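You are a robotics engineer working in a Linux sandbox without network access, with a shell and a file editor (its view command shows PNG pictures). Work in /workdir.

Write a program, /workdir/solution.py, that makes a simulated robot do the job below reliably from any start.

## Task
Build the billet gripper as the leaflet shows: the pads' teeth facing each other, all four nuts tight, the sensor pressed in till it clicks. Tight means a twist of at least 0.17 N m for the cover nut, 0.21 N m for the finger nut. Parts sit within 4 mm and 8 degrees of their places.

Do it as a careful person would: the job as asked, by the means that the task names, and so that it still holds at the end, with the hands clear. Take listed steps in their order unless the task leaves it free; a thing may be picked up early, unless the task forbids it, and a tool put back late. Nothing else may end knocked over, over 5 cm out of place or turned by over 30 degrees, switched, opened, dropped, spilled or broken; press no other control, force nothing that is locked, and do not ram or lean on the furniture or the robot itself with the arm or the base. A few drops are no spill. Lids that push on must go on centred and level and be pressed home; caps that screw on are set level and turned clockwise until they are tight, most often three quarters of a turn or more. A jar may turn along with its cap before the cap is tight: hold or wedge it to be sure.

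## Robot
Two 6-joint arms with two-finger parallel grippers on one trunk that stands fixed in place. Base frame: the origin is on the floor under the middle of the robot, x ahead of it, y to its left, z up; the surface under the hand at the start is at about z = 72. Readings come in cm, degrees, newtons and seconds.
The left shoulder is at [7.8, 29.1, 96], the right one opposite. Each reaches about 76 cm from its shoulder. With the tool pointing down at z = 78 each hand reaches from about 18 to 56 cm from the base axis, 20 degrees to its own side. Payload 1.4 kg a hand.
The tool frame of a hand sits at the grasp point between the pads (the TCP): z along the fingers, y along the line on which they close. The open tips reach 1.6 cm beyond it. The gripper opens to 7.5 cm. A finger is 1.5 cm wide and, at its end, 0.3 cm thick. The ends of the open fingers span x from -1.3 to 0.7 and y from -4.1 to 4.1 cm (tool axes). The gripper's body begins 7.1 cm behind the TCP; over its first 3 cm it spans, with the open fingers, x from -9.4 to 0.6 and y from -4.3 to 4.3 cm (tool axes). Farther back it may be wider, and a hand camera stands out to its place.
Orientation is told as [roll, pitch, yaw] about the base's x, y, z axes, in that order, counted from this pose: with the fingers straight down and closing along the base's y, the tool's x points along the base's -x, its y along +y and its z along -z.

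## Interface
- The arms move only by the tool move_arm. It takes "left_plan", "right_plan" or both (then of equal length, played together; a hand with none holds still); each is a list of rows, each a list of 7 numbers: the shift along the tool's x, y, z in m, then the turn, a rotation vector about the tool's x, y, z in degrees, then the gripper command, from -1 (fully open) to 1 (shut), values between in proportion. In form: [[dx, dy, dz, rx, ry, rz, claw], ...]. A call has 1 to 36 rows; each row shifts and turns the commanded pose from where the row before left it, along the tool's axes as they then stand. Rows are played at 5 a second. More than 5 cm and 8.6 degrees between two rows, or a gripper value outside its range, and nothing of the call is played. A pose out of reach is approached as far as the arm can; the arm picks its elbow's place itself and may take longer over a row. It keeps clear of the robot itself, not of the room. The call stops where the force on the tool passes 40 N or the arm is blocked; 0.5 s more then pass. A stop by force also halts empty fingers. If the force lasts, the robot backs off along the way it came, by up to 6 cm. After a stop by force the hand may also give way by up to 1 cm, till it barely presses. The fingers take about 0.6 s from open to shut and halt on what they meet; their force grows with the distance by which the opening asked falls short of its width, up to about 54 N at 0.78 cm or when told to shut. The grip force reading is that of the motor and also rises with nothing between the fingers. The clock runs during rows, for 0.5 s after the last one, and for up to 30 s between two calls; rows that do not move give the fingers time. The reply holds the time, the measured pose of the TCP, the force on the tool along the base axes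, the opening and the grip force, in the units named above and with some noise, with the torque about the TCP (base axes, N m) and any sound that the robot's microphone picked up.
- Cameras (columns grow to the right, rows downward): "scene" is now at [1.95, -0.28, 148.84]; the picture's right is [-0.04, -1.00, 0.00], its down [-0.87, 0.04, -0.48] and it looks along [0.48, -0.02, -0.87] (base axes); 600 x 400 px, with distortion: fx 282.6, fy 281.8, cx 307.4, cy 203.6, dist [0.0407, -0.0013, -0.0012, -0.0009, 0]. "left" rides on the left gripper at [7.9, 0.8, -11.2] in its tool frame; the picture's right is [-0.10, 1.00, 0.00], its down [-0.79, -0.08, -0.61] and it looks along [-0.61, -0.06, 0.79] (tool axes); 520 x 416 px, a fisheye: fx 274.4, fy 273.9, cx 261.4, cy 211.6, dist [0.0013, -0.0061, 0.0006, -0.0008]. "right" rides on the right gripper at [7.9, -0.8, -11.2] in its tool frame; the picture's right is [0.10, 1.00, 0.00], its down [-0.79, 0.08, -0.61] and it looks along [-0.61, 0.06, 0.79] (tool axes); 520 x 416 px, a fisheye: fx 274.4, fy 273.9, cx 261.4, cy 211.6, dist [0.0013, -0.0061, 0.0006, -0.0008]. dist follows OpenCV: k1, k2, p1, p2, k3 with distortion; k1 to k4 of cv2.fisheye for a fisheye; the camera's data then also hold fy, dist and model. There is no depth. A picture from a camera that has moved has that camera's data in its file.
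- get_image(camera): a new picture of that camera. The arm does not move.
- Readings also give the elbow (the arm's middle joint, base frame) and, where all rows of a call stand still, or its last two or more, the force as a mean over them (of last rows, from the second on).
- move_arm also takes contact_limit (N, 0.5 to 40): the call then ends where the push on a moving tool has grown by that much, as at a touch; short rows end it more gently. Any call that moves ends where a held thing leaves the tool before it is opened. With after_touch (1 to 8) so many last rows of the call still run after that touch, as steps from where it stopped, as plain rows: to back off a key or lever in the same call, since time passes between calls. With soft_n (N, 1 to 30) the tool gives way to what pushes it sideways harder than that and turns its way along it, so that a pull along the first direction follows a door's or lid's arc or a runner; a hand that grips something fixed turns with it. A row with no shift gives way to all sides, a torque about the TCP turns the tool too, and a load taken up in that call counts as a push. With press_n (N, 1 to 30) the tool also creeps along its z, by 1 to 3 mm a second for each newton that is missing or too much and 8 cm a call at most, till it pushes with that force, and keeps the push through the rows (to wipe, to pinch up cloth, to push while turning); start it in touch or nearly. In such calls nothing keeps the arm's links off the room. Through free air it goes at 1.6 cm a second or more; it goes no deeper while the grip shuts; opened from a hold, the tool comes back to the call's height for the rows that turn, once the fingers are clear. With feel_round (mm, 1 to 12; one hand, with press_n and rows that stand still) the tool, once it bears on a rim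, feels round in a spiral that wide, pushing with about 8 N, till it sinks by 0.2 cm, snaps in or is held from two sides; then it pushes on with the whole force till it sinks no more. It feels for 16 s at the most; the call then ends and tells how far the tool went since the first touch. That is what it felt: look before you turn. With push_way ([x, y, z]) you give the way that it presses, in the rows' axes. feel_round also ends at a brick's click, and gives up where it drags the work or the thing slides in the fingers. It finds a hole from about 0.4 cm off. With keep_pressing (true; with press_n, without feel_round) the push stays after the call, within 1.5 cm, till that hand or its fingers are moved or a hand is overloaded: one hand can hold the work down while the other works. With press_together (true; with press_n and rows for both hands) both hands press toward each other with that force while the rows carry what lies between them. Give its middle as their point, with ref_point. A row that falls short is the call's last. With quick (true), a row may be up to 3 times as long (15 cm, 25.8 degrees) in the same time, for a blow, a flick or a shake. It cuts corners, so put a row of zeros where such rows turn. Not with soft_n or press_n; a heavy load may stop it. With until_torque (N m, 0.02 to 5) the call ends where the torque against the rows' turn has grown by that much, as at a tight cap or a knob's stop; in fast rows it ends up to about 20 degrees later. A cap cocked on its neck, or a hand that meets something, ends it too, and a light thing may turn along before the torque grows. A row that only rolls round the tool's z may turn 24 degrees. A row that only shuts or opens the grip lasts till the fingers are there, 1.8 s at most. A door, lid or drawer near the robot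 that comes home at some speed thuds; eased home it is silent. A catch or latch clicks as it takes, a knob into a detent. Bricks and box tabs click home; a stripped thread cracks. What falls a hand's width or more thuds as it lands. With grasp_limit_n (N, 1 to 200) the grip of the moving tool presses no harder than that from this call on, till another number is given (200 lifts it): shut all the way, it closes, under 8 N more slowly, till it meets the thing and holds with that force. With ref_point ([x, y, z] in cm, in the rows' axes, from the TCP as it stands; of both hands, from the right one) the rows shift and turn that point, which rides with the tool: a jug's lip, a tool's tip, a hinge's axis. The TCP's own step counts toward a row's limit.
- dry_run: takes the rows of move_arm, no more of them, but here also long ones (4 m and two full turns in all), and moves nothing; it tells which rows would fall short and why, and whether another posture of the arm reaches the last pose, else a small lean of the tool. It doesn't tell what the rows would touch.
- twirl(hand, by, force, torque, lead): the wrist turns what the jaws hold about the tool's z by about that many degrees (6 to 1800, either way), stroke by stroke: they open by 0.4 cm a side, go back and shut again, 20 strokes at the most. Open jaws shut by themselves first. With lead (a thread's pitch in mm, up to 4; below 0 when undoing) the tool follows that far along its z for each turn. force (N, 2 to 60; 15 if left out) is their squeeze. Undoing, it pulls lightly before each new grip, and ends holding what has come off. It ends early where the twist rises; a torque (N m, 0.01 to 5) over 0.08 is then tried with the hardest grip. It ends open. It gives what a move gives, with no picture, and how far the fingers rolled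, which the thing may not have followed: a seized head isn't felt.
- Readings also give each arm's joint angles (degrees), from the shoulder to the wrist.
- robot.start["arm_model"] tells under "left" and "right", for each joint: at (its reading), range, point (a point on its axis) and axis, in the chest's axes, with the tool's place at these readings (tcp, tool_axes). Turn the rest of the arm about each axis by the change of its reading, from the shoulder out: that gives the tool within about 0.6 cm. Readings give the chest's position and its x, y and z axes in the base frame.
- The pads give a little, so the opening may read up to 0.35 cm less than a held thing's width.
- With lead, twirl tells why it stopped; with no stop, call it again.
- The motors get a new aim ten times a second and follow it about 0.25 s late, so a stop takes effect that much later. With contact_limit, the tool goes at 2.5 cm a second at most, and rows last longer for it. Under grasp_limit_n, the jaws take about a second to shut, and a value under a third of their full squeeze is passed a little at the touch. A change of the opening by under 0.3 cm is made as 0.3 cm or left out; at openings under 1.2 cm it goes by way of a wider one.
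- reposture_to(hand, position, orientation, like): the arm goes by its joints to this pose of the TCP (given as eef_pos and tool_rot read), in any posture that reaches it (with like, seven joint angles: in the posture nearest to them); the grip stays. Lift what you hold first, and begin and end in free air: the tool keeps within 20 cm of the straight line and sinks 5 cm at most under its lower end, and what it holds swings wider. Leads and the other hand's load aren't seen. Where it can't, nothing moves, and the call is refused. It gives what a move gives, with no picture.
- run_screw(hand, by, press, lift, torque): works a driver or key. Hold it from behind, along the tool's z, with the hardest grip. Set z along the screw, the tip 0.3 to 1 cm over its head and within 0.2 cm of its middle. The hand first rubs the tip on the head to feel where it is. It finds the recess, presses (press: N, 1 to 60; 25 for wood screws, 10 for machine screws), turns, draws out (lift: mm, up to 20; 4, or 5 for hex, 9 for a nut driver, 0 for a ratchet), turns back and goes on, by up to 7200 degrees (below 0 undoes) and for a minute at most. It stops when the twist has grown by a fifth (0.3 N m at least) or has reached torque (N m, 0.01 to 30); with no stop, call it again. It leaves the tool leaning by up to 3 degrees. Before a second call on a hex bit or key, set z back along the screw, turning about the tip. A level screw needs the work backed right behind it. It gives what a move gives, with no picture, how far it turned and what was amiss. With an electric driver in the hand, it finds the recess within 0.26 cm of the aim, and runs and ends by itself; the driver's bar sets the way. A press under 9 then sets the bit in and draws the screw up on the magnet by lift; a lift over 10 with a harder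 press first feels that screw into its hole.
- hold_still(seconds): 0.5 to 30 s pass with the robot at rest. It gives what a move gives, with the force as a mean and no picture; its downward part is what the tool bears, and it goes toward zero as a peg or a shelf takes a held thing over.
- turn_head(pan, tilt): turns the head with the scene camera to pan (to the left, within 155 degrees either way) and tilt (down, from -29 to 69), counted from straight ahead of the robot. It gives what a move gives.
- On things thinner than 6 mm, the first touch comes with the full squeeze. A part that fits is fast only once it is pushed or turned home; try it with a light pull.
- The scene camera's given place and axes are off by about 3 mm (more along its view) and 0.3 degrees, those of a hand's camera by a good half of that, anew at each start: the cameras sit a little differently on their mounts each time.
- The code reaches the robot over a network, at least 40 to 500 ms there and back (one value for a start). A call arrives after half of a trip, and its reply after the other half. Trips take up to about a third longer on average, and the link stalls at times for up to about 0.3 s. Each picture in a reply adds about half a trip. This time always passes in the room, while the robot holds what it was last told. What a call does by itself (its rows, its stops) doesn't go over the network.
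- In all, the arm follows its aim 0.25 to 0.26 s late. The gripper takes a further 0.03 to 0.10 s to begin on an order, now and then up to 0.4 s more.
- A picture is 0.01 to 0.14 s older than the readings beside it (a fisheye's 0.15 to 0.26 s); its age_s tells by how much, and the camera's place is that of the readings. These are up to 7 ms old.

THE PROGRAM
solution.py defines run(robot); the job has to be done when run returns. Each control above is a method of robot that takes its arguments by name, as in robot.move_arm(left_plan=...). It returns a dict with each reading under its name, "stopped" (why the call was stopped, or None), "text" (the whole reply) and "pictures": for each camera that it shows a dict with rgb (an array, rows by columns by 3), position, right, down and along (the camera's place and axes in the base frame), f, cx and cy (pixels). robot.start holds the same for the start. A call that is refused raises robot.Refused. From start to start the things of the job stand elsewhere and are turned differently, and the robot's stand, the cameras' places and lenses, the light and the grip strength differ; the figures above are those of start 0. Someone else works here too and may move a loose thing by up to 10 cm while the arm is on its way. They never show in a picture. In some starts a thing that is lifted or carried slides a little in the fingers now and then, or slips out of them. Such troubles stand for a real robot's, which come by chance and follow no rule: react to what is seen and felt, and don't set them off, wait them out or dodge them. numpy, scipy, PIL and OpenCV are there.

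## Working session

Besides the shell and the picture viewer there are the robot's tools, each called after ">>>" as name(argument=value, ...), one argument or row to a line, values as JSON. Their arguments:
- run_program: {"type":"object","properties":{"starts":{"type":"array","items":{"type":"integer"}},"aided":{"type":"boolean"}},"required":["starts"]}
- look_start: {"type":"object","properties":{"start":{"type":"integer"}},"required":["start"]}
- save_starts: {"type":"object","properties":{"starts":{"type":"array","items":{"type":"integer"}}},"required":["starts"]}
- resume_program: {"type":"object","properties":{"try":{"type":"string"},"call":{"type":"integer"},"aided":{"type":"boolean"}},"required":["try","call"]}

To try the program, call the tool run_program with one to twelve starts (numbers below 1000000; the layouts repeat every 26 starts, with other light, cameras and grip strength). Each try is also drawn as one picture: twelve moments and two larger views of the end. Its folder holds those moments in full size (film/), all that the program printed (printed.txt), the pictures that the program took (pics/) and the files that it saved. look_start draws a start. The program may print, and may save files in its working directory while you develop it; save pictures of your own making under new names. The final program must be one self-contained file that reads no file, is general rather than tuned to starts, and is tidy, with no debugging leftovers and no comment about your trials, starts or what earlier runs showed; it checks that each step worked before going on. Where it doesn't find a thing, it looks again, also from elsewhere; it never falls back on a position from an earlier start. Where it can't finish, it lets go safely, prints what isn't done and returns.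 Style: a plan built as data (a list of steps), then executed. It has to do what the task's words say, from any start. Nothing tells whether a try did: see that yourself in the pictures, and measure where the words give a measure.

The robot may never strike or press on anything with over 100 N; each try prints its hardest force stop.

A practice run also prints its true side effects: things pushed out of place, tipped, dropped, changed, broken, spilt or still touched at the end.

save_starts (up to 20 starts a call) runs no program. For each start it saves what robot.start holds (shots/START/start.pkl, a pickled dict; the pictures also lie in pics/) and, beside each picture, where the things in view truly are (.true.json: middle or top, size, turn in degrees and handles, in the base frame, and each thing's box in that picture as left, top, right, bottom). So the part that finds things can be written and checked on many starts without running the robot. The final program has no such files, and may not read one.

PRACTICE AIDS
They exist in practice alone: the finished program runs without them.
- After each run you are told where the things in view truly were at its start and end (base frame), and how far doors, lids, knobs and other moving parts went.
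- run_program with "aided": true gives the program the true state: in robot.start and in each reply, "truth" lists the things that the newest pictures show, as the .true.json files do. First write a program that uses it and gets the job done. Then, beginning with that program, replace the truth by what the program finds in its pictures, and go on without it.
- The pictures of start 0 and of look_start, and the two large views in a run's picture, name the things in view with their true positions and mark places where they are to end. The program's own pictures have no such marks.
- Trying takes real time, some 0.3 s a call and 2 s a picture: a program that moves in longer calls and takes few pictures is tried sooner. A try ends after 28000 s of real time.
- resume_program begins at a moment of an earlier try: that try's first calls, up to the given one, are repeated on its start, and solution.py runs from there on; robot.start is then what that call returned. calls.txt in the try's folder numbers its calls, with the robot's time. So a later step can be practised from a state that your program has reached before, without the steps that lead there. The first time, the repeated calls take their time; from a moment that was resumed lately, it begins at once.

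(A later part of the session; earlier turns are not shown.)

```bash
cd /workdir; cat src/3_*.py
```

```text
# ---------------------------------------------------------------- pictures

class Picture:
    """One camera picture. Poses that its methods take are in the camera's frame."""

    def __init__(self, data):
        u, _, v = np.linalg.svd(np.array([data['right'], data['down'], data['along']], float).T)
        self.told = pose(data['position'], u @ v)
        self.focal = np.array([data['f'], data.get('fy', data['f'])])
        self.centre = np.array([data['cx'], data['cy']])
        self.dist, self.fisheye = np.array(data['dist'], float), data['model'] == 'fisheye'
        self.rgb = np.asarray(data['rgb'])[..., :3].astype(np.float32)
        self.light = cv2.GaussianBlur(128 * (self.rgb / 128) ** 1.8, (0, 0), 0.6)
        self.screens = []

    def project(self, points):
        k = self.dist
        if self.fisheye:
            r = np.hypot(points[..., 0], points[..., 1])
            t = np.arctan2(r, points[..., 2])
            bent = t * np.polyval([*k[3::-1], 1], t * t)
            return self.centre + self.focal * points[..., :2] * (bent / np.maximum(r, 1e-9))[..., None]
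        x, y = np.moveaxis(points[..., :2] / np.maximum(points[..., 2:], 1e-3), -1, 0)
        r = np.minimum(x * x + y * y, 9)
        radial = np.polyval([k[4], k[1], k[0], 1], r)
        return self.centre + self.focal * np.stack([x * radial + 2 * k[2] * x * y + k[3] * (r + 2 * x * x),
                                                    y * radial + 2 * k[3] * x * y + k[2] * (r + 2 * y * y)], -1)

    def shows(self, points, without=None):
        """Which points lie in the picture, with nothing known in front of them."""
        pixels = self.project(points)
        seen = ((pixels > 3) & (pixels < np.array(self.rgb.shape[1::-1]) - 4)).all(1) & (points[:, 2] > 1)
        if self.fisheye:
            seen &= np.linalg.norm(pixels - self.centre, axis=1) < 272
        for owner, shape, T, grow in self.screens:
            if owner is None or owner is not without:
                back = inverse(T)
                seen[seen] = ~shape.hides(apply(back, points[seen]), back[:3, 3], grow)
        return seen

    @staticmethod
    def read(image, pixels):
        pixels = pixels.astype(np.float32)
        return cv2.remap(image, pixels[..., 0], pixels[..., 1], cv2.INTER_LINEAR, borderMode=cv2.BORDER_REPLICATE)

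    def outline(self, shape, T, owner=None):
        """The visible edge points of a shape, their pixels, their normals and their weights."""
        eye = inverse(T)[:3, 3]
        points, tangents = shape.edges(eye)
        seen = ~shape.hides(points, eye)
        view = eye - shape.points
        seen[:len(view)] &= (view * shape.faces[:, :3]).sum(1) * (view * shape.faces[:, 3:]).sum(1) <= 0
        seen[seen] = self.shows(apply(T, points[seen]), owner)
        points, tangents = points[seen], tangents[seen]
        pixels = self.project(apply(T, points))
        along = (self.project(apply(T, points + 0.01 * tangents)) - pixels) * 100
        length = np.maximum(np.linalg.norm(along, axis=1), 1e-9)
        return points, pixels, np.c_[-along[:, 1], along[:, 0]] / length[:, None], np.minimum(length * shape.step / 3, 1)

    def crossings(self, pixels, normals, reach):
        """Offsets and strengths of the picture's edges along each normal."""
        steps = np.arange(-reach - 0.5, reach + 0.75, 0.5)
        spots = pixels[:, None] + steps[None, :, None] * normals[:, None]
        side = np.c_[normals[:, 1], -normals[:, 0]][:, None]
        left, middle, right = (self.read(self.light, spots + k * side) for k in (-1, 0, 1))
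        profile = (left + middle + right) / 3
        level = cv2.blur(profile.mean(2), (13, 1))[:, 1:-1] + 30

        def contrast(change):
            grey = change.mean(2, keepdims=True)
            return np.sqrt(grey[..., 0] ** 2 + 2 * ((change - grey) ** 2).sum(2)) / level

        g = np.maximum(contrast(profile[:, 2:] - profile[:, :-2]) - 0.35 * contrast((right - left)[:, 1:-1]), 0)
        a, b, c = g[:, :-2], g[:, 1:-1], g[:, 2:]
        offsets = steps[2:-2] + 0.25 * np.clip((a - c) / np.minimum(a - 2 * b + c, -1e-9), -1, 1)
        return offsets, np.where((b >= a) & (b > c) & (b > 0.012), b * b / (b * b + 0.04 ** 2), 0)

    def motion(self, T, points, pixels):
        """How the pixels move for each small twist of the shape."""
        return np.stack([self.project(apply(T @ twist(e * 1e-4), points)) - pixels for e in np.eye(6)], -1) * 1e4

    def fit(self, shape, expected, doubt, start=None, owner=None, widths=(2.5, 1.5, 1, 0.7, 0.7)):
        """Draws the shape's edges onto the picture's; gives the pose, what the picture tells and how well it fits."""
        T, prior = expected if start is None else start, np.linalg.inv(doubt)
        for width in widths:
            points, pixels, normals, weights = self.outline(shape, T, owner)
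            if weights.sum() < 3:
                return Fit(T, np.zeros((6, 6)), 0.0, 0.0)
            offsets, strengths = self.crossings(pixels, normals, np.ceil(2.5 * width + 1))
            J = np.einsum('nij,ni->nj', self.motion(T, points, pixels), normals)
            away, step = untwist(inverse(expected) @ T), np.zeros(6)
            for _ in range(4):
                pull = strengths * np.exp(-0.5 * ((offsets - (J @ step)[:, None]) / width) ** 2)
                total = pull.sum(1)
                target = (pull * offsets).sum(1) / np.maximum(total, 1e-9)
                support = weights * total / (total + 0.25)
                told = J.T @ (J * support[:, None]) / width ** 2
                step = np.linalg.solve(told + prior, J.T @ (support * target) / width ** 2 - prior @ away)
            T = T @ twist(step)
        return Fit(T, told, support.sum() / weights.sum(), weights.sum())

    def slide(self, shape, T, reach, owner=None):
        """Swings the shape about the camera to where its edges match best, within so many pixels."""
        points, pixels, normals, weights = self.outline(shape, T, owner)
        if weights.sum() < 3:
            return T
        grey = self.light.mean(2, keepdims=True)
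        layers = np.concatenate([grey, 1.41 * (self.light - grey)], 2)
        gx, gy = (cv2.Sobel(layers, cv2.CV_32F, *order) / (8 * (grey + 30)) for order in ((1, 0), (0, 1)))
        xx, xy, yy = (gx * gx).sum(2), (gx * gy).sum(2), (gy * gy).sum(2)
        grain = cv2.GaussianBlur(np.stack([xx - yy, 2 * xy], -1) / (xx + yy + 0.035 ** 2)[..., None], (0, 0), 1.5)
        grain = np.pad(grain, ((reach, reach), (reach, reach), (0, 0)))
        cells = np.round(pixels[:, ::-1]).astype(int)
        low, high = cells.min(0), cells.max(0) + 1
        stencil = np.zeros((*(high - low), 2), np.float32)
        nx, ny = normals.T
        np.add.at(stencil, tuple((cells - low).T), np.c_[nx * nx - ny * ny, 2 * nx * ny] * weights[:, None])
        match = cv2.matchTemplate(grain[low[0]:high[0] + 2 * reach, low[1]:high[1] + 2 * reach], stencil, cv2.TM_CCORR)
        centre = apply(T, points.mean(0))[None]
        swing = np.linalg.pinv(self.motion(np.eye(4), centre, self.project(centre))[0, :, 3:])
        return twist(np.r_[0, 0, 0, swing @ (np.array(cv2.minMaxLoc(match)[3]) - reach)]) @ T


Fit = namedtuple('Fit', 'pose told quality amount')
Find = namedtuple('Find', 'score kind pose')

CELL = 0.25
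CORNER, EXTENT = np.array([-15.0, -95.0]), np.array([480, 760])


def cells(points, size=CELL):
    return (np.asarray(points)[..., :2] - CORNER) / size


def places(low=(0, 0), high=EXTENT):
    """The points of the table's plane that a range of cells stands for."""
    i, j = np.meshgrid(np.arange(low[0], high[0]), np.arange(low[1], high[1]), indexing='ij')
    return np.stack([CORNER[0] + i * CELL, CORNER[1] + j * CELL, np.full(i.shape, TABLE)], -1)


def fill(image, spots, value):
    cv2.fillConvexPoly(image, cv2.convexHull(np.round(spots[:, ::-1] * 16).astype(np.int32)), value, shift=4)


def disc(radius):
    return cv2.getStructuringElement(cv2.MORPH_ELLIPSE, (2 * radius + 1, 2 * radius + 1))


class TopView:
    """A picture laid flat on the table's plane and sorted into colours, judged against the table's own."""

    def __init__(self, picture, camera, bare=None, centre=None, radius=None):
        self.picture, self.camera = picture, camera
        self.low, high = np.zeros(2, int), EXTENT
        if centre is not None:
            self.low, high = (np.clip(cells(centre) + k * radius / CELL, 0, EXTENT).astype(int) for k in (-1, 1))
        self.window = np.s_[self.low[0]:high[0], self.low[1]:high[1]]
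        self.places = places(self.low, high)
        points = apply(inverse(camera), self.places)
        coarse = points[::2, ::2]
        seen = picture.shows(coarse.reshape(-1, 3)).reshape(coarse.shape[:2]).repeat(2, 0).repeat(2, 1)
        self.seen = seen[:points.shape[0], :points.shape[1]].astype(np.float32)
        logs = np.log(picture.read(cv2.GaussianBlur(picture.rgb, (0, 0), 0.7), picture.project(points)) + 4)
        tone = np.stack([logs[..., 0] - logs[..., 1], logs[..., 1] - logs[..., 2], logs.mean(2)], -1)
        self.colours = self.sort(tone - self.table_tone(tone, None if bare is None else bare[self.window]))

    def table_tone(self, tone, bare):
        """The bare table's colour at each place: known from before, or the commonest warm one in the middle."""
        seen = self.seen > 0
        if bare is not None and (seen & bare).sum() > 200:
            usual = np.median(tone[seen & bare], axis=0)
        else:
            rays = self.places - self.camera[:3, 3]
            middle = rays @ self.camera[:3, 2] > 0.9 * np.linalg.norm(rays, axis=2)
            warm = tone[seen & middle & (tone[..., 0] > -0.08) & (tone[..., 1] > 0.08) & (tone[..., 2] > 3.9)]
            warm = warm[::1 + len(warm) // 600] if len(warm) else tone[0]
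            usual = warm[np.argmax((np.abs(warm[:, None] - warm) < [0.03, 0.03, 0.15]).all(2).sum(1))]
        local = usual
        for _ in range(2):
            plain = (seen & (np.abs(tone - local) < [0.06, 0.06, 0.25]).all(2)).astype(np.float32)[..., None]
            sums = cv2.blur(cv2.blur(np.concatenate([tone * plain, plain], 2), (61, 61)), (61, 61))
            local = (sums[..., :3] + 0.02 * usual) / (sums[..., 3:] + 0.02)
        return local

    def sort(self, tone):
        red, warm, light = np.moveaxis(tone, -1, 0)
        neutral = ramp(warm, -0.07, -0.13) * ramp(warm, -0.42, -0.3) * ramp(red, -0.26, -0.18)
        dull = ramp(warm, 0.3, 0.15) * ramp(warm, -0.5, -0.35) * ramp(red, -0.35, -0.2)
        colours = dict(
            table=ramp(np.abs(red), 0.12, 0.06) * ramp(np.abs(warm), 0.13, 0.07) * ramp(light, 0.35, 0.2)
            * ramp(light, -0.9, -0.6),
            yellow=ramp(warm, 0.15, 0.35) * ramp(0.5 * warm - red, -0.04, 0.04) * ramp(red, -0.15, -0.05),
            orange=ramp(red, 0.1, 0.25) * ramp(red - 0.4 * warm, 0, 0.08),
            green=ramp(red, -0.2, -0.4) * ramp(warm, -0.1, 0.02),
            blue=ramp(warm, -0.3, -0.45),
            grey=neutral * ramp(light, -0.9, -0.65),
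            metal=neutral,
            dark=dull * ramp(light, -0.4, -0.7),
            white=ramp(light, 0.15, 0.3) * dull,
            teal=ramp(red, -0.14, -0.2) * ramp(warm, -0.06, -0.12) * ramp(warm, -0.38, -0.3) * ramp(light, -0.3, -0.5))
        return {name: (layer * self.seen).astype(np.float32) for name, layer in colours.items()}

    def shadow(self, points):
        """The cells in which the camera sees these points."""
        eye = self.camera[:3, 3]
        return cells(eye + (points - eye) * ((eye[2] - TABLE) / np.maximum(eye[2] - points[:, 2:], 2))) - self.low

    def cut(self, layer, low, high):
        inner, outer = np.clip(low, 0, layer.shape), np.clip(high, 0, layer.shape)
        piece = np.zeros(high - low, np.float32)
        if (outer > inner).all():
            (a, b), (c, d) = inner - low, outer - low
            piece[a:c, b:d] = layer[inner[0]:outer[0], inner[1]:outer[1]]
        return piece

    def match(self, kind, T, reach):
        """Shifts a thing over the table to where the colours fit it best."""
        eye = self.camera[:3, 3]
        whole = self.shadow(apply(T, kind.shape.corners()))
        low, high = np.floor(whole.min(0)).astype(int) - 5, np.ceil(whole.max(0)).astype(int) + 6
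        if (high - low).max() > 200:
            return Find(-1.0, kind, T)
        names = [None] + list(self.colours)
        paint = np.zeros(high - low, np.uint8)
        for solid in sorted(kind.shape.solids, key=lambda s: -np.linalg.norm(apply(T, s.corners.mean(0)) - eye)):
            for corners, colour in [(solid.corners, solid.colour)] + (solid.marks if T[2, 2] > 0.5 else []):
                fill(paint, self.shadow(apply(T, corners)) - low, 1 + names.index(colour))
        body = (paint > 0).astype(np.uint8)
        rim = cv2.dilate(body, disc(4)) > cv2.dilate(body, disc(1))
        paint[cv2.erode(body, disc(1)) == 0] = 0

        def total(layer, mask):
            return cv2.matchTemplate(self.cut(layer, low - reach, high + reach), mask.astype(np.float32), cv2.TM_CCORR)

        inside = paint > 1
        hits = sum(total(self.colours[names[k - 1]], paint == k) for k in np.unique(paint[inside]))
        around = 0.6 * total(self.colours[kind.colour], rim) + 0.4 * total(self.seen - self.colours['table'], rim)
        score = hits / (0.6 * total(self.seen, inside) + 0.4 * max(inside.sum(), 1)) \
            - (around + 0.3) / (total(self.seen, rim) + 1)
        near = score >= score.max() - 0.015
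        near &= np.hypot(*(np.indices(score.shape).T - np.unravel_index(score.argmax(), score.shape)).T) < 3
        move = (np.argwhere(near).mean(0) - reach) * CELL * (1 - kind.size[2] / 2 / (eye[2] - TABLE))
        return Find(float(score.max()), kind, shift(*move) @ T)

    def seeds(self, kind, allowed, count):
        """Places on the table at which a patch of the thing's colour stands out."""
        width = np.sort(kind.size[:2])[0] / CELL / 3
        layer = self.colours[kind.colour]
        if kind is HOUSING:
            layer = cv2.GaussianBlur(layer, (0, 0), width)
        blob = cv2.GaussianBlur(layer, (0, 0), width) - cv2.GaussianBlur(layer, (0, 0), 3 * width)
        peaks = (blob >= cv2.dilate(blob, disc(int(2 + kind.size[:2].max())))) & (blob > (0.02 if kind is HOUSING else 0.12))
        spots = np.argwhere(peaks & allowed)
        eye = self.camera[:3, 3]
        nearer = 1 - min(kind.size[2], kind.rests[0][2, 3] + kind.size[2]) * 0.4 / (eye[2] - TABLE)
        return [np.r_[(eye + (self.places[i, j] - eye) * nearer)[:2], TABLE]
                for i, j in spots[np.argsort(-blob[tuple(spots.T)])[:count]]]

    def locate(self, kind, seed, rest):
        """The best pose near a seed, by colour first and by edges then."""
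        period, span = kind.period(rest), np.ptp(apply(rest, kind.shape.corners()), axis=0)[:2].max()
        headings = range(0, period, 10 if span > 8 else 15) if period else [0]
        if kind is HOUSING:
            headings = np.arctan2(seed[1], seed[0]) / RAD + np.arange(-80, 81, 10)
        finds = [self.match(kind, pose(seed) @ turn('z', a) @ rest, int(5 + span * 1.5)) for a in headings]
        scores = np.array([find.score for find in finds])
        peaks = np.flatnonzero((scores >= np.roll(scores, 1)) & (scores >= np.roll(scores, -1))
                               & (scores > max(0.15, scores.max() - 0.2)))
        results = []
        for k in peaks[np.argsort(-scores[peaks])][:4]:
            T = finds[k].pose
            centre = pose(apply(T, kind.middle))
            rough = max((self.match(kind, centre @ turn('z', a) @ inverse(centre) @ T, 3)
                         for a in ((0, -3, 3, -6, 6) if period else (0,))), key=lambda find: find.score)
            level = adjoint(pose(axes=rough.pose[:3, :3].T))
            loose = 0.15 if self.picture.fisheye else 0.02
            fit = self.picture.fit(kind.shape, inverse(self.camera) @ rough.pose,
                                   level @ spread(0.4, 0.4, loose, 5 * loose, 5 * loose, 8) @ level.T,
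                                   widths=(4, 2.5, 1.5, 1, 0.7) if self.picture.fisheye else (1, 0.7))
            results.append(Find((rough.score + fit.quality) / 2, kind, self.camera @ fit.pose))
        return results

    def find(self, kinds, allowed=None, handled=()):
        """The things in view, best first, no two in one place. Kinds that were handled may have fallen over."""
        allowed = self.seen > 0 if allowed is None else allowed[self.window]
        finds = [find._replace(score=find.score - 0.02 * k) for kind in kinds
                 for seed in self.seeds(kind, allowed, 4 + 3 * kind.count)
                 for k, rest in enumerate(kind.rests if kind in handled else kind.rests[:1])
                 for find in self.locate(kind, seed, rest)]
        kept, taken = [], np.zeros(self.seen.shape, np.uint8)
        for find in sorted(finds, key=lambda find: -find.score):
            mask = np.zeros_like(taken)
            for solid in find.kind.shape.solids:
                fill(mask, self.shadow(apply(find.pose, solid.corners)), 1)
            mask &= self.colours[find.kind.colour] > 0.5
            if find.score > 0.3 and (mask & taken).sum() < 0.35 * mask.sum():
                kept.append(find)
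                taken |= mask
        return kept
```

```bash
cd /workdir; cat src/4_*.py
```

```text
# ---------------------------------------------------------------- what is known

class Thing:
    """One thing. While a hand holds it, its pose is counted in that hand's tool frame."""

    def __init__(self, kind, T, slot):
        self.kind, self.pose, self.slot, self.missed = kind, T, slot, []
        self.holder, self.fitted, self.verified, self.score, self.step = None, False, False, 1.0, None

    def world(self):
        return self.pose if self.holder is None else self.holder.tool() @ self.pose

    def centre(self):
        return apply(self.world(), self.kind.middle)


class Knowledge:
    """A Kalman filter over the errors of the arms and cameras and the poses of the things."""

    # Per arm: joint offsets, sag under load, backlash, errors that pass with the posture, camera mount.
    OFFSET, SAG, PLAY, PASSING, MOUNT = (slice(k, k + 6) for k in range(0, 30, 6))
    ARM_MEANS = np.array([[0] * 6, [0, 0.045, 0.025, 0.2, 0.2, 0], [-0.17, 0, 0, 0, 0, 0], [0] * 6, [0] * 6])
    ARM_SIGMAS = np.array([[0.6, 0.8, 1, 2, 2, 2], [0, 0.03, 0.03, 0.15, 0.2, 0.05], [0.06, 0.02, 0.02, 0.03, 0.03, 0.03],
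                           [0.085, 0.045, 0.055, 0.08, 0.095, 0.06], [0.13, 0.13, 0.35, 0.003, 0.003, 0.003]])
    HEAD = slice(60, 66)
    SIZE = 66 + 6 * 24

    def __init__(self):
        self.errors, self.doubt, self.things, self.arms = np.zeros(self.SIZE), np.zeros((self.SIZE, self.SIZE)), [], []
        self.errors[:60] = np.tile(self.ARM_MEANS.ravel(), 2)
        self.doubt[:60, :60] = np.diag(np.tile(self.ARM_SIGMAS.ravel(), 2) ** 2)
        self.head_moved()

    def redefine(self, slot, J, noise):
        """From now on the slot's error is J times the old errors, plus noise."""
        rows = J @ self.doubt
        self.doubt[slot], self.doubt[:, slot] = rows, rows.T
        self.doubt[slot, slot] = rows @ J.T + noise

    def pick(self, slot, factor=np.eye(6)):
        J = np.zeros((6, self.SIZE))
        J[:, slot] = factor
        return J

    def head_moved(self):
        self.errors[self.HEAD] = 0
        self.redefine(self.HEAD, np.zeros((6, self.SIZE)), spread(0.3, 0.3, 0.5, 0.3, 0.3, 0.3))

    def passing(self, arm):
        return slice(arm.slot.start + self.PASSING.start, arm.slot.start + self.PASSING.stop)

    def arm_moved(self, arm, change):
        slot, kept = self.passing(arm), np.exp(-np.abs(change) / [1, 15, 15, 15, 15, 15] - np.abs(change).sum() / 90)
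        self.errors[slot] *= kept
        self.redefine(slot, self.pick(slot, np.diag(kept)), np.diag((1 - kept ** 2) * self.ARM_SIGMAS[3] ** 2))

    def distrust(self, arm, factor):
        """In this posture the arm is farther off than usual."""
        self.doubt[self.passing(arm), self.passing(arm)] += np.diag((factor * self.ARM_SIGMAS[3]) ** 2)

    def tool(self, arm):
        """The true tool pose, and its twist in the base frame for each error."""
        T, points, axes = chain(arm.side, arm.true_joints())
        J = np.zeros((6, self.SIZE))
        J[:, arm.slot][:, :24] = np.vstack([np.cross(points, axes).T, axes.T]) * RAD @ arm.error_terms()
        return T, J

    def camera(self, arm, picture):
        if arm is None:
            T = picture.told @ twist(self.errors[self.HEAD])
            return T, self.pick(self.HEAD, adjoint(T))
        T, J = self.tool(arm)
        T = T @ arm.mount @ twist(self.errors[arm.slot][self.MOUNT])
        J[:, arm.slot][:, self.MOUNT] = adjoint(T)
        return T, J

    def frame(self, thing):
        T, J = (np.eye(4), 0) if thing.holder is None else self.tool(thing.holder)
        T = T @ thing.pose
        return T, J + self.pick(thing.slot, adjoint(T))

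    def add(self, kind, T):
        used = {thing.slot.start for thing in self.things}
        start = next(k for k in range(self.HEAD.stop, self.SIZE, 6) if k not in used)
        self.things.append(Thing(kind, T, slice(start, start + 6)))
        return self.things[-1]

    def lay(self, thing, T, noise, support=None):
        """The thing stands at T, give or take the noise in level axes, on the same table as the support."""
        thing.holder, thing.pose = None, T
        level = adjoint(inverse(T) @ pose(apply(T, thing.kind.nose if thing.fitted else thing.kind.middle)))
        J = np.zeros((6, self.SIZE))
        if support is not None:
            J = adjoint(inverse(T)) @ self.frame(support)[1] if thing.fitted \
                else self.pick(support.slot, level @ np.diag([0, 0, 1, 0, 0, 0]))
        self.redefine(thing.slot, J, level @ noise @ level.T)

    def hold(self, thing, arm, meant, held, noise):
        """The jaws, meant to stand at a pose, have centred and squared the thing; in their plane it has stayed put."""
        (tool, tool_J), tips, kept = self.tool(arm), shift(z=TIP), np.array([1, 0, 1, 0, 1, 0])
        J = kept[:, None] * adjoint(inverse(tool @ tips)) @ (self.frame(thing)[1] - tool_J)
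        off = twist(kept * untwist(inverse(tool @ tips) @ meant @ tips))
        thing.holder, thing.pose = arm, tips @ off @ inverse(held @ tips)
        about = adjoint(inverse(thing.pose) @ tips)
        self.redefine(thing.slot, about @ J, about @ noise @ about.T)

    def loosen(self, thing, noise, *riders):
        """A thing may have moved, with what rides on it: about the fingertips if it is held, else about its middle."""
        pivot = shift(z=TIP) if thing.holder else thing.pose @ pose(thing.kind.middle)
        J = sum(self.pick(moved.slot, adjoint(inverse(moved.pose) @ pivot).T) for moved in (thing, *riders))
        self.doubt += J.T @ noise @ J

    def expect_fingertips(self, arm):
        camera = arm.mount @ twist(self.errors[arm.slot][self.MOUNT])
        H = np.zeros((6, self.SIZE))
        H[:, arm.slot][:, self.MOUNT] = -adjoint(camera)
        return inverse(camera), H, H @ self.doubt @ H.T + spread(0.06, 0.04, 0.06, 0.4, 0.4, 0.4)

    def expect(self, arm, picture, thing):
        """Where the camera should see the thing, how that hangs on the errors, and how sure it is."""
        camera, camera_J = self.camera(arm, picture)
        T, J = self.frame(thing)
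        H = adjoint(inverse(T)) @ (J - camera_J)
        seen = inverse(camera) @ T
        middle = apply(seen, thing.kind.middle)
        bias = spread(*[2e-4 * np.linalg.norm(middle)] * 3, *[1.5 / thing.kind.size.max()] * 3)
        bias[:3, :3] += np.outer(middle, middle) * (0.1 / thing.kind.size.max() ** 1.15 + 0.02 * (thing.kind.size[1] < 4)) ** 2
        about = adjoint(inverse(seen) @ pose(middle))
        return seen, H, H @ self.doubt @ H.T + about @ bias @ about.T

    def learn(self, expected, H, doubt, fit):
        gain = self.doubt @ H.T @ np.linalg.inv(doubt)
        change = gain @ untwist(inverse(expected) @ fit.pose)
        self.doubt -= gain @ (doubt - np.linalg.inv(np.linalg.inv(doubt) + fit.told)) @ gain.T
        self.doubt = (self.doubt + self.doubt.T) / 2
        self.errors[:self.HEAD.stop] += change[:self.HEAD.stop]
        for thing in self.things:
            thing.pose = thing.pose @ twist(change[thing.slot])


# ---------------------------------------------------------------- arms

TIP = 0.95
WIDEST = 7.5


def read_pose(place, angles):
    return pose(place, Rotation.from_euler('xyz', angles, degrees=True).as_matrix()) @ DOWN


class Arm:
    """One arm. It keeps track of the commanded joints, since the soft joints rest off their command."""

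    def __init__(self, robot, name, knowledge):
        self.robot, self.name, self.side, self.knowledge = robot, name, SIDES[name], knowledge
        self.slot = slice(0, 30) if name == 'left' else slice(30, 60)
        self.q, self.load, self.claw, self.mount, self.width, self.barred = None, None, -1.0, None, 0.0, []
        self.backlash, self.rest = np.zeros(6), aim((22, 54 * self.side, 99), 55 * self.side, 0)
        self.read(robot.start)
        knowledge.arms.append(self)
        self.command = self.q

    def note(self, reply):
        for arm in self.knowledge.arms:
            arm.read(reply)

    def read(self, reply):
        self.reply = reply
        self.told = read_pose(reply[self.name + '_eef_pos'], reply[self.name + '_tool_rot'])
        q = joints(self.side, self.told)
        if not np.isfinite(q).all():
            q = np.delete(np.array(reply[self.name + '_joint angles'], float), 2)
        if self.q is not None:
            change = q - self.q
            self.knowledge.arm_moved(self, change)
            self.backlash = np.where(np.abs(change) > 3, 0.4 * np.sign(change), np.clip(self.backlash + change / 0.2, -1, 1))
        self.q, self.opening = q, reply[self.name + '_opening']

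    def error_terms(self, q=None):
        """How the joints' errors follow from the filter's, as the arm stands or at rest in another posture."""
        lag = self.command - self.q if q is None else np.zeros(6)
        load = gravity_load(self.side, self.q if q is None else q) - STIFFNESS * lag
        play = 0.35 * np.tanh(lag / 0.2) + 0.65 * self.backlash * (q is None)
        return np.hstack([np.eye(6), np.diag(load), np.diag(play), np.eye(6)])

    def error(self, q=None):
        return self.error_terms(q) @ self.knowledge.errors[self.slot][:24]

    def true_joints(self):
        return self.q + self.error()

    def tool(self):
        return forward(self.side, self.true_joints())

    def out(self):
        return gap(self.tool(), self.rest)[0] > 5

    def reading_for(self, T):
        """The joint readings at which the tool truly has this pose."""
        q = joints(self.side, T)
        return q - self.error(q) if np.isfinite(q).all() else q

    def room_at(self, tools):
        """Roughly how many degrees the joints are from a limit, from the robot's body or from a posture that failed."""
        q = joints(self.side, tools) - self.knowledge.errors[self.slot][Knowledge.OFFSET]
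        distance = np.minimum(from_body(forward(self.side, q)) - 1.6, from_body(tools) - 0.6)
        return np.fmin.reduce([room(q), 4 * distance, *(np.abs(q - barred).max(-1) - 8 for barred in self.barred)])

    def bar(self, T):
        self.barred.append(self.reading_for(T))

    def resync(self):
        """Makes the command known again after the robot has changed it, by setting it to the reading."""
        try:
            self.note(self.robot.reposture_to(hand=self.name, position=list(self.reply[self.name + '_eef_pos']),
                                              orientation=list(self.reply[self.name + '_tool_rot'])))
            self.command = self.q
        except self.robot.Refused:
            pass

    def play(self, *commands, pace=1.0, wait=0, **options):
        """Moves through joint commands in a straight line from each to the next; tells why it stopped, if it did."""
        poses = [forward(self.side, self.command)]
        for command in commands:
            command = np.clip(command, LOWEST, HIGHEST)
            change = command - self.command
            steps = 1
            while True:
                stretch = [forward(self.side, self.command + change * k / steps) for k in range(steps + 1)]
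                worst = max(max(np.divide(gap(a, b), (4.5, 8.0))) for a, b in zip(stretch, stretch[1:])) / pace
                if worst <= 1:
                    break
                steps = int(steps * worst) + 1
            poses += stretch[1:]
            self.command, last = command, change / steps
        if commands and wait > 1:
            poses[-1:-1] = [forward(self.side, self.command - last * k) for k in (0.45, 0.15)]
        poses += poses[-1:] * wait
        rows = [[*map(float, untwist(inverse(a) @ b) / [100, 100, 100, RAD, RAD, RAD]), self.claw]
                for a, b in zip(poses, poses[1:])]
        for first in range(0, len(rows), 36):
            self.note(self.robot.move_arm(**{self.name + '_plan': rows[first:first + 36]}, **options))
            if self.reply['stopped']:
                why = self.reply['stopped']
                for arm in self.knowledge.arms:
                    arm.command = arm.q
                    arm.resync()
                return why
        return None

    def strain(self, q, force, point):
        """How far the joints give under a force, in N, on a point of the tool."""
        return jacobian(self.side, q, apply(forward(self.side, q), point))[:3].T @ force / (100 * RAD * STIFFNESS)

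    def push(self, force, point=(0, 0, TIP)):
        """Leans with a point of the tool on what it touches."""
        self.play(self.q + self.trail(self.q, 0) + self.strain(self.q, force, point), pace=0.3, wait=2)

    def twist(self):
        """The clockwise torque about the vertical that the tool applies: from the joints' give and from the motors."""
        J = jacobian(self.side, self.q, apply(forward(self.side, self.q), (0, 0, TIP))) / RAD
        J[:3] /= 100
        lag = self.command - self.q
        lag[3:] -= np.clip(lag, -FRICTION, FRICTION)[3:]
        noise, usual = np.diag((STIFFNESS * [0.3, 0.5, 0.8, 0.5, 0.3, 0.15]) ** 2), np.diag([9, 9, 9, 0.25, 0.25, 1])
        wrench = usual @ J @ np.linalg.solve(J.T @ usual @ J + noise, STIFFNESS * lag)
        return (self.reply[self.name + '_torque'][2] - wrench[5]) / 2

    def trail(self, q, way):
        """How far the command has to be ahead of the joints to move them one way or the other."""
        load = np.zeros(6)
        if self.load is not None:
            load = self.strain(q, -UP * self.load.kind.weight, apply(self.load.pose, self.load.kind.middle))
        return way * (FRICTION + GEAR_LOSS * np.abs(gravity_load(self.side, q) / STIFFNESS + load)) - load

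    def follow(self, *readings, **options):
        """Moves the joints through these readings, taking up their friction before each leg."""
        commands, start = [self.command], self.q
        for goal in readings:
            way = np.clip((goal - start) / 0.3, -1, 1)
            taut = start + self.trail(start, way)
            if np.abs(taut - commands[-1]).max() > 0.35 and np.abs(goal - start).max() < 15:
                commands.append(taut)
            commands.append(goal + self.trail(goal, way))
            start = goal
        return self.play(*commands[1:], **options)

    def open_to(self, opening):
        """Sets the jaws' opening for the moves that follow."""
        self.claw = float(np.clip(1 - 2 * opening / WIDEST, -1, 1))

    def set_jaws(self, opening, grasp_limit_n=200):
        self.open_to(opening)
        return self.play(wait=2, grasp_limit_n=grasp_limit_n)

    def miss(self, goal, point):
        """The shift of a point of the tool, and the turn, that are still needed to reach a tool pose."""
        tool = self.tool()
        return np.r_[apply(goal, point) - apply(tool, point), untwist(goal @ inverse(tool))[3:]]

    def nudge(self, change):
        """Turns some joints a little, and leaves the commands of the others as they are."""
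        way = np.sign(change)
        lag = way * np.maximum(way * self.trail(self.q, 0.8 * way), way * (self.command - self.q))
        return self.play(np.where(way, self.q + change + lag, self.command), pace=0.4, wait=1)

    def settle(self, goal, point=(0, 0, TIP), within=(0.08, 0.12, 1.0), tries=5):
        """Brings a point of the tool to its place, leaving a joint alone where its jerk would do more harm than good."""
        scale = np.array([within[0], within[0], within[1], *[within[2] * RAD] * 3])
        jerk = np.array([0.12, 0.15 + 0.25 * ramp(self.q[2], 75, 40), 0.2, 0.15, 0.12, 0.12])
        for _ in range(tries):
            miss = self.miss(goal, point) / scale
            J = jacobian(self.side, self.true_joints(), apply(self.tool(), point)) / scale[:, None]
            options = [(miss @ miss, np.zeros(6))]
            for used in ([3], [4], [3, 4], [3, 4, 5], [2, 3, 4], [1, 3, 4], [1, 3, 4, 5], [0, 1, 3, 4, 5], [1, 2, 3, 4, 5], range(6)):
                change = np.zeros(6)
                change[used] = np.linalg.lstsq(J[:, used], miss, rcond=None)[0]
                change *= np.linalg.norm(J * change, axis=0) > 0.4
                options.append((np.sum((miss - J @ change) ** 2) + np.sum((J * jerk * (change != 0)) ** 2), change))
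            change = min(options, key=lambda option: option[0])[1]
            if np.abs(miss).max() < 1 or not change.any() or self.nudge(change):
                return

    def glide(self, goal, pace=0.5, **options):
        """Moves the tool along a straight line."""
        start = self.tool()
        way = np.r_[goal[:3, 3] - start[:3, 3], untwist(inverse(start) @ goal)[3:]]
        steps = 1 + int(max(np.divide(gap(start, goal), (4.0, 7.0))) / pace)
        readings = [self.reading_for(pose(way[:3] * k) @ start @ twist(np.r_[0, 0, 0, way[3:] * k]))
                    for k in np.arange(1, steps + 1) / steps]
        if not np.isfinite(readings).all():
            raise Trouble('a straight move is out of reach')
        return self.follow(*readings, **options)

    def links(self, q=None):
        """Points along the arm from the shoulder to the fingertips."""
        tool, points, _ = chain(self.side, self.true_joints() if q is None else q)
        return np.vstack([points[1:5], apply(tool, [(-4.4, 0, -8), (0, 0, 0), (7.9, 0, -11.2)])])

    def balls(self, q=None):
        """The arm, its hand and what that holds, as centres and radii."""
        q = self.true_joints() if q is None else q
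        ends, tool = np.c_[self.links(q), [6, 6, 5, 4.5, 6, 4.3, 3]], forward(self.side, q)
        balls = np.linspace(ends[[0, 1, 2, 3, 4, 4]], ends[[1, 2, 3, 4, 5, 6]], 6).reshape(-1, 4)
        if self.load is None:
            return balls
        held = apply(tool @ self.load.pose, self.load.kind.shape.points[::12])
        return np.vstack([balls, np.c_[held, np.full(len(held), 0.5)]])

    def shape(self):
        """The arm above the gripper, coarsely, in the base frame."""
        s, cube = Shape(), np.vstack([square(-1, 1, -1, 1, -1), square(-1, 1, -1, 1, 1)])
        ends = self.links()
        for a, b, half in ((0, 1, 5), (1, 2, 5), (2, 3, 4), (3, 4, 3.5), (4, 6, 2)):
            s.solid('dark', ends[a] + half * cube, ends[b] + half * cube)
        return s
```

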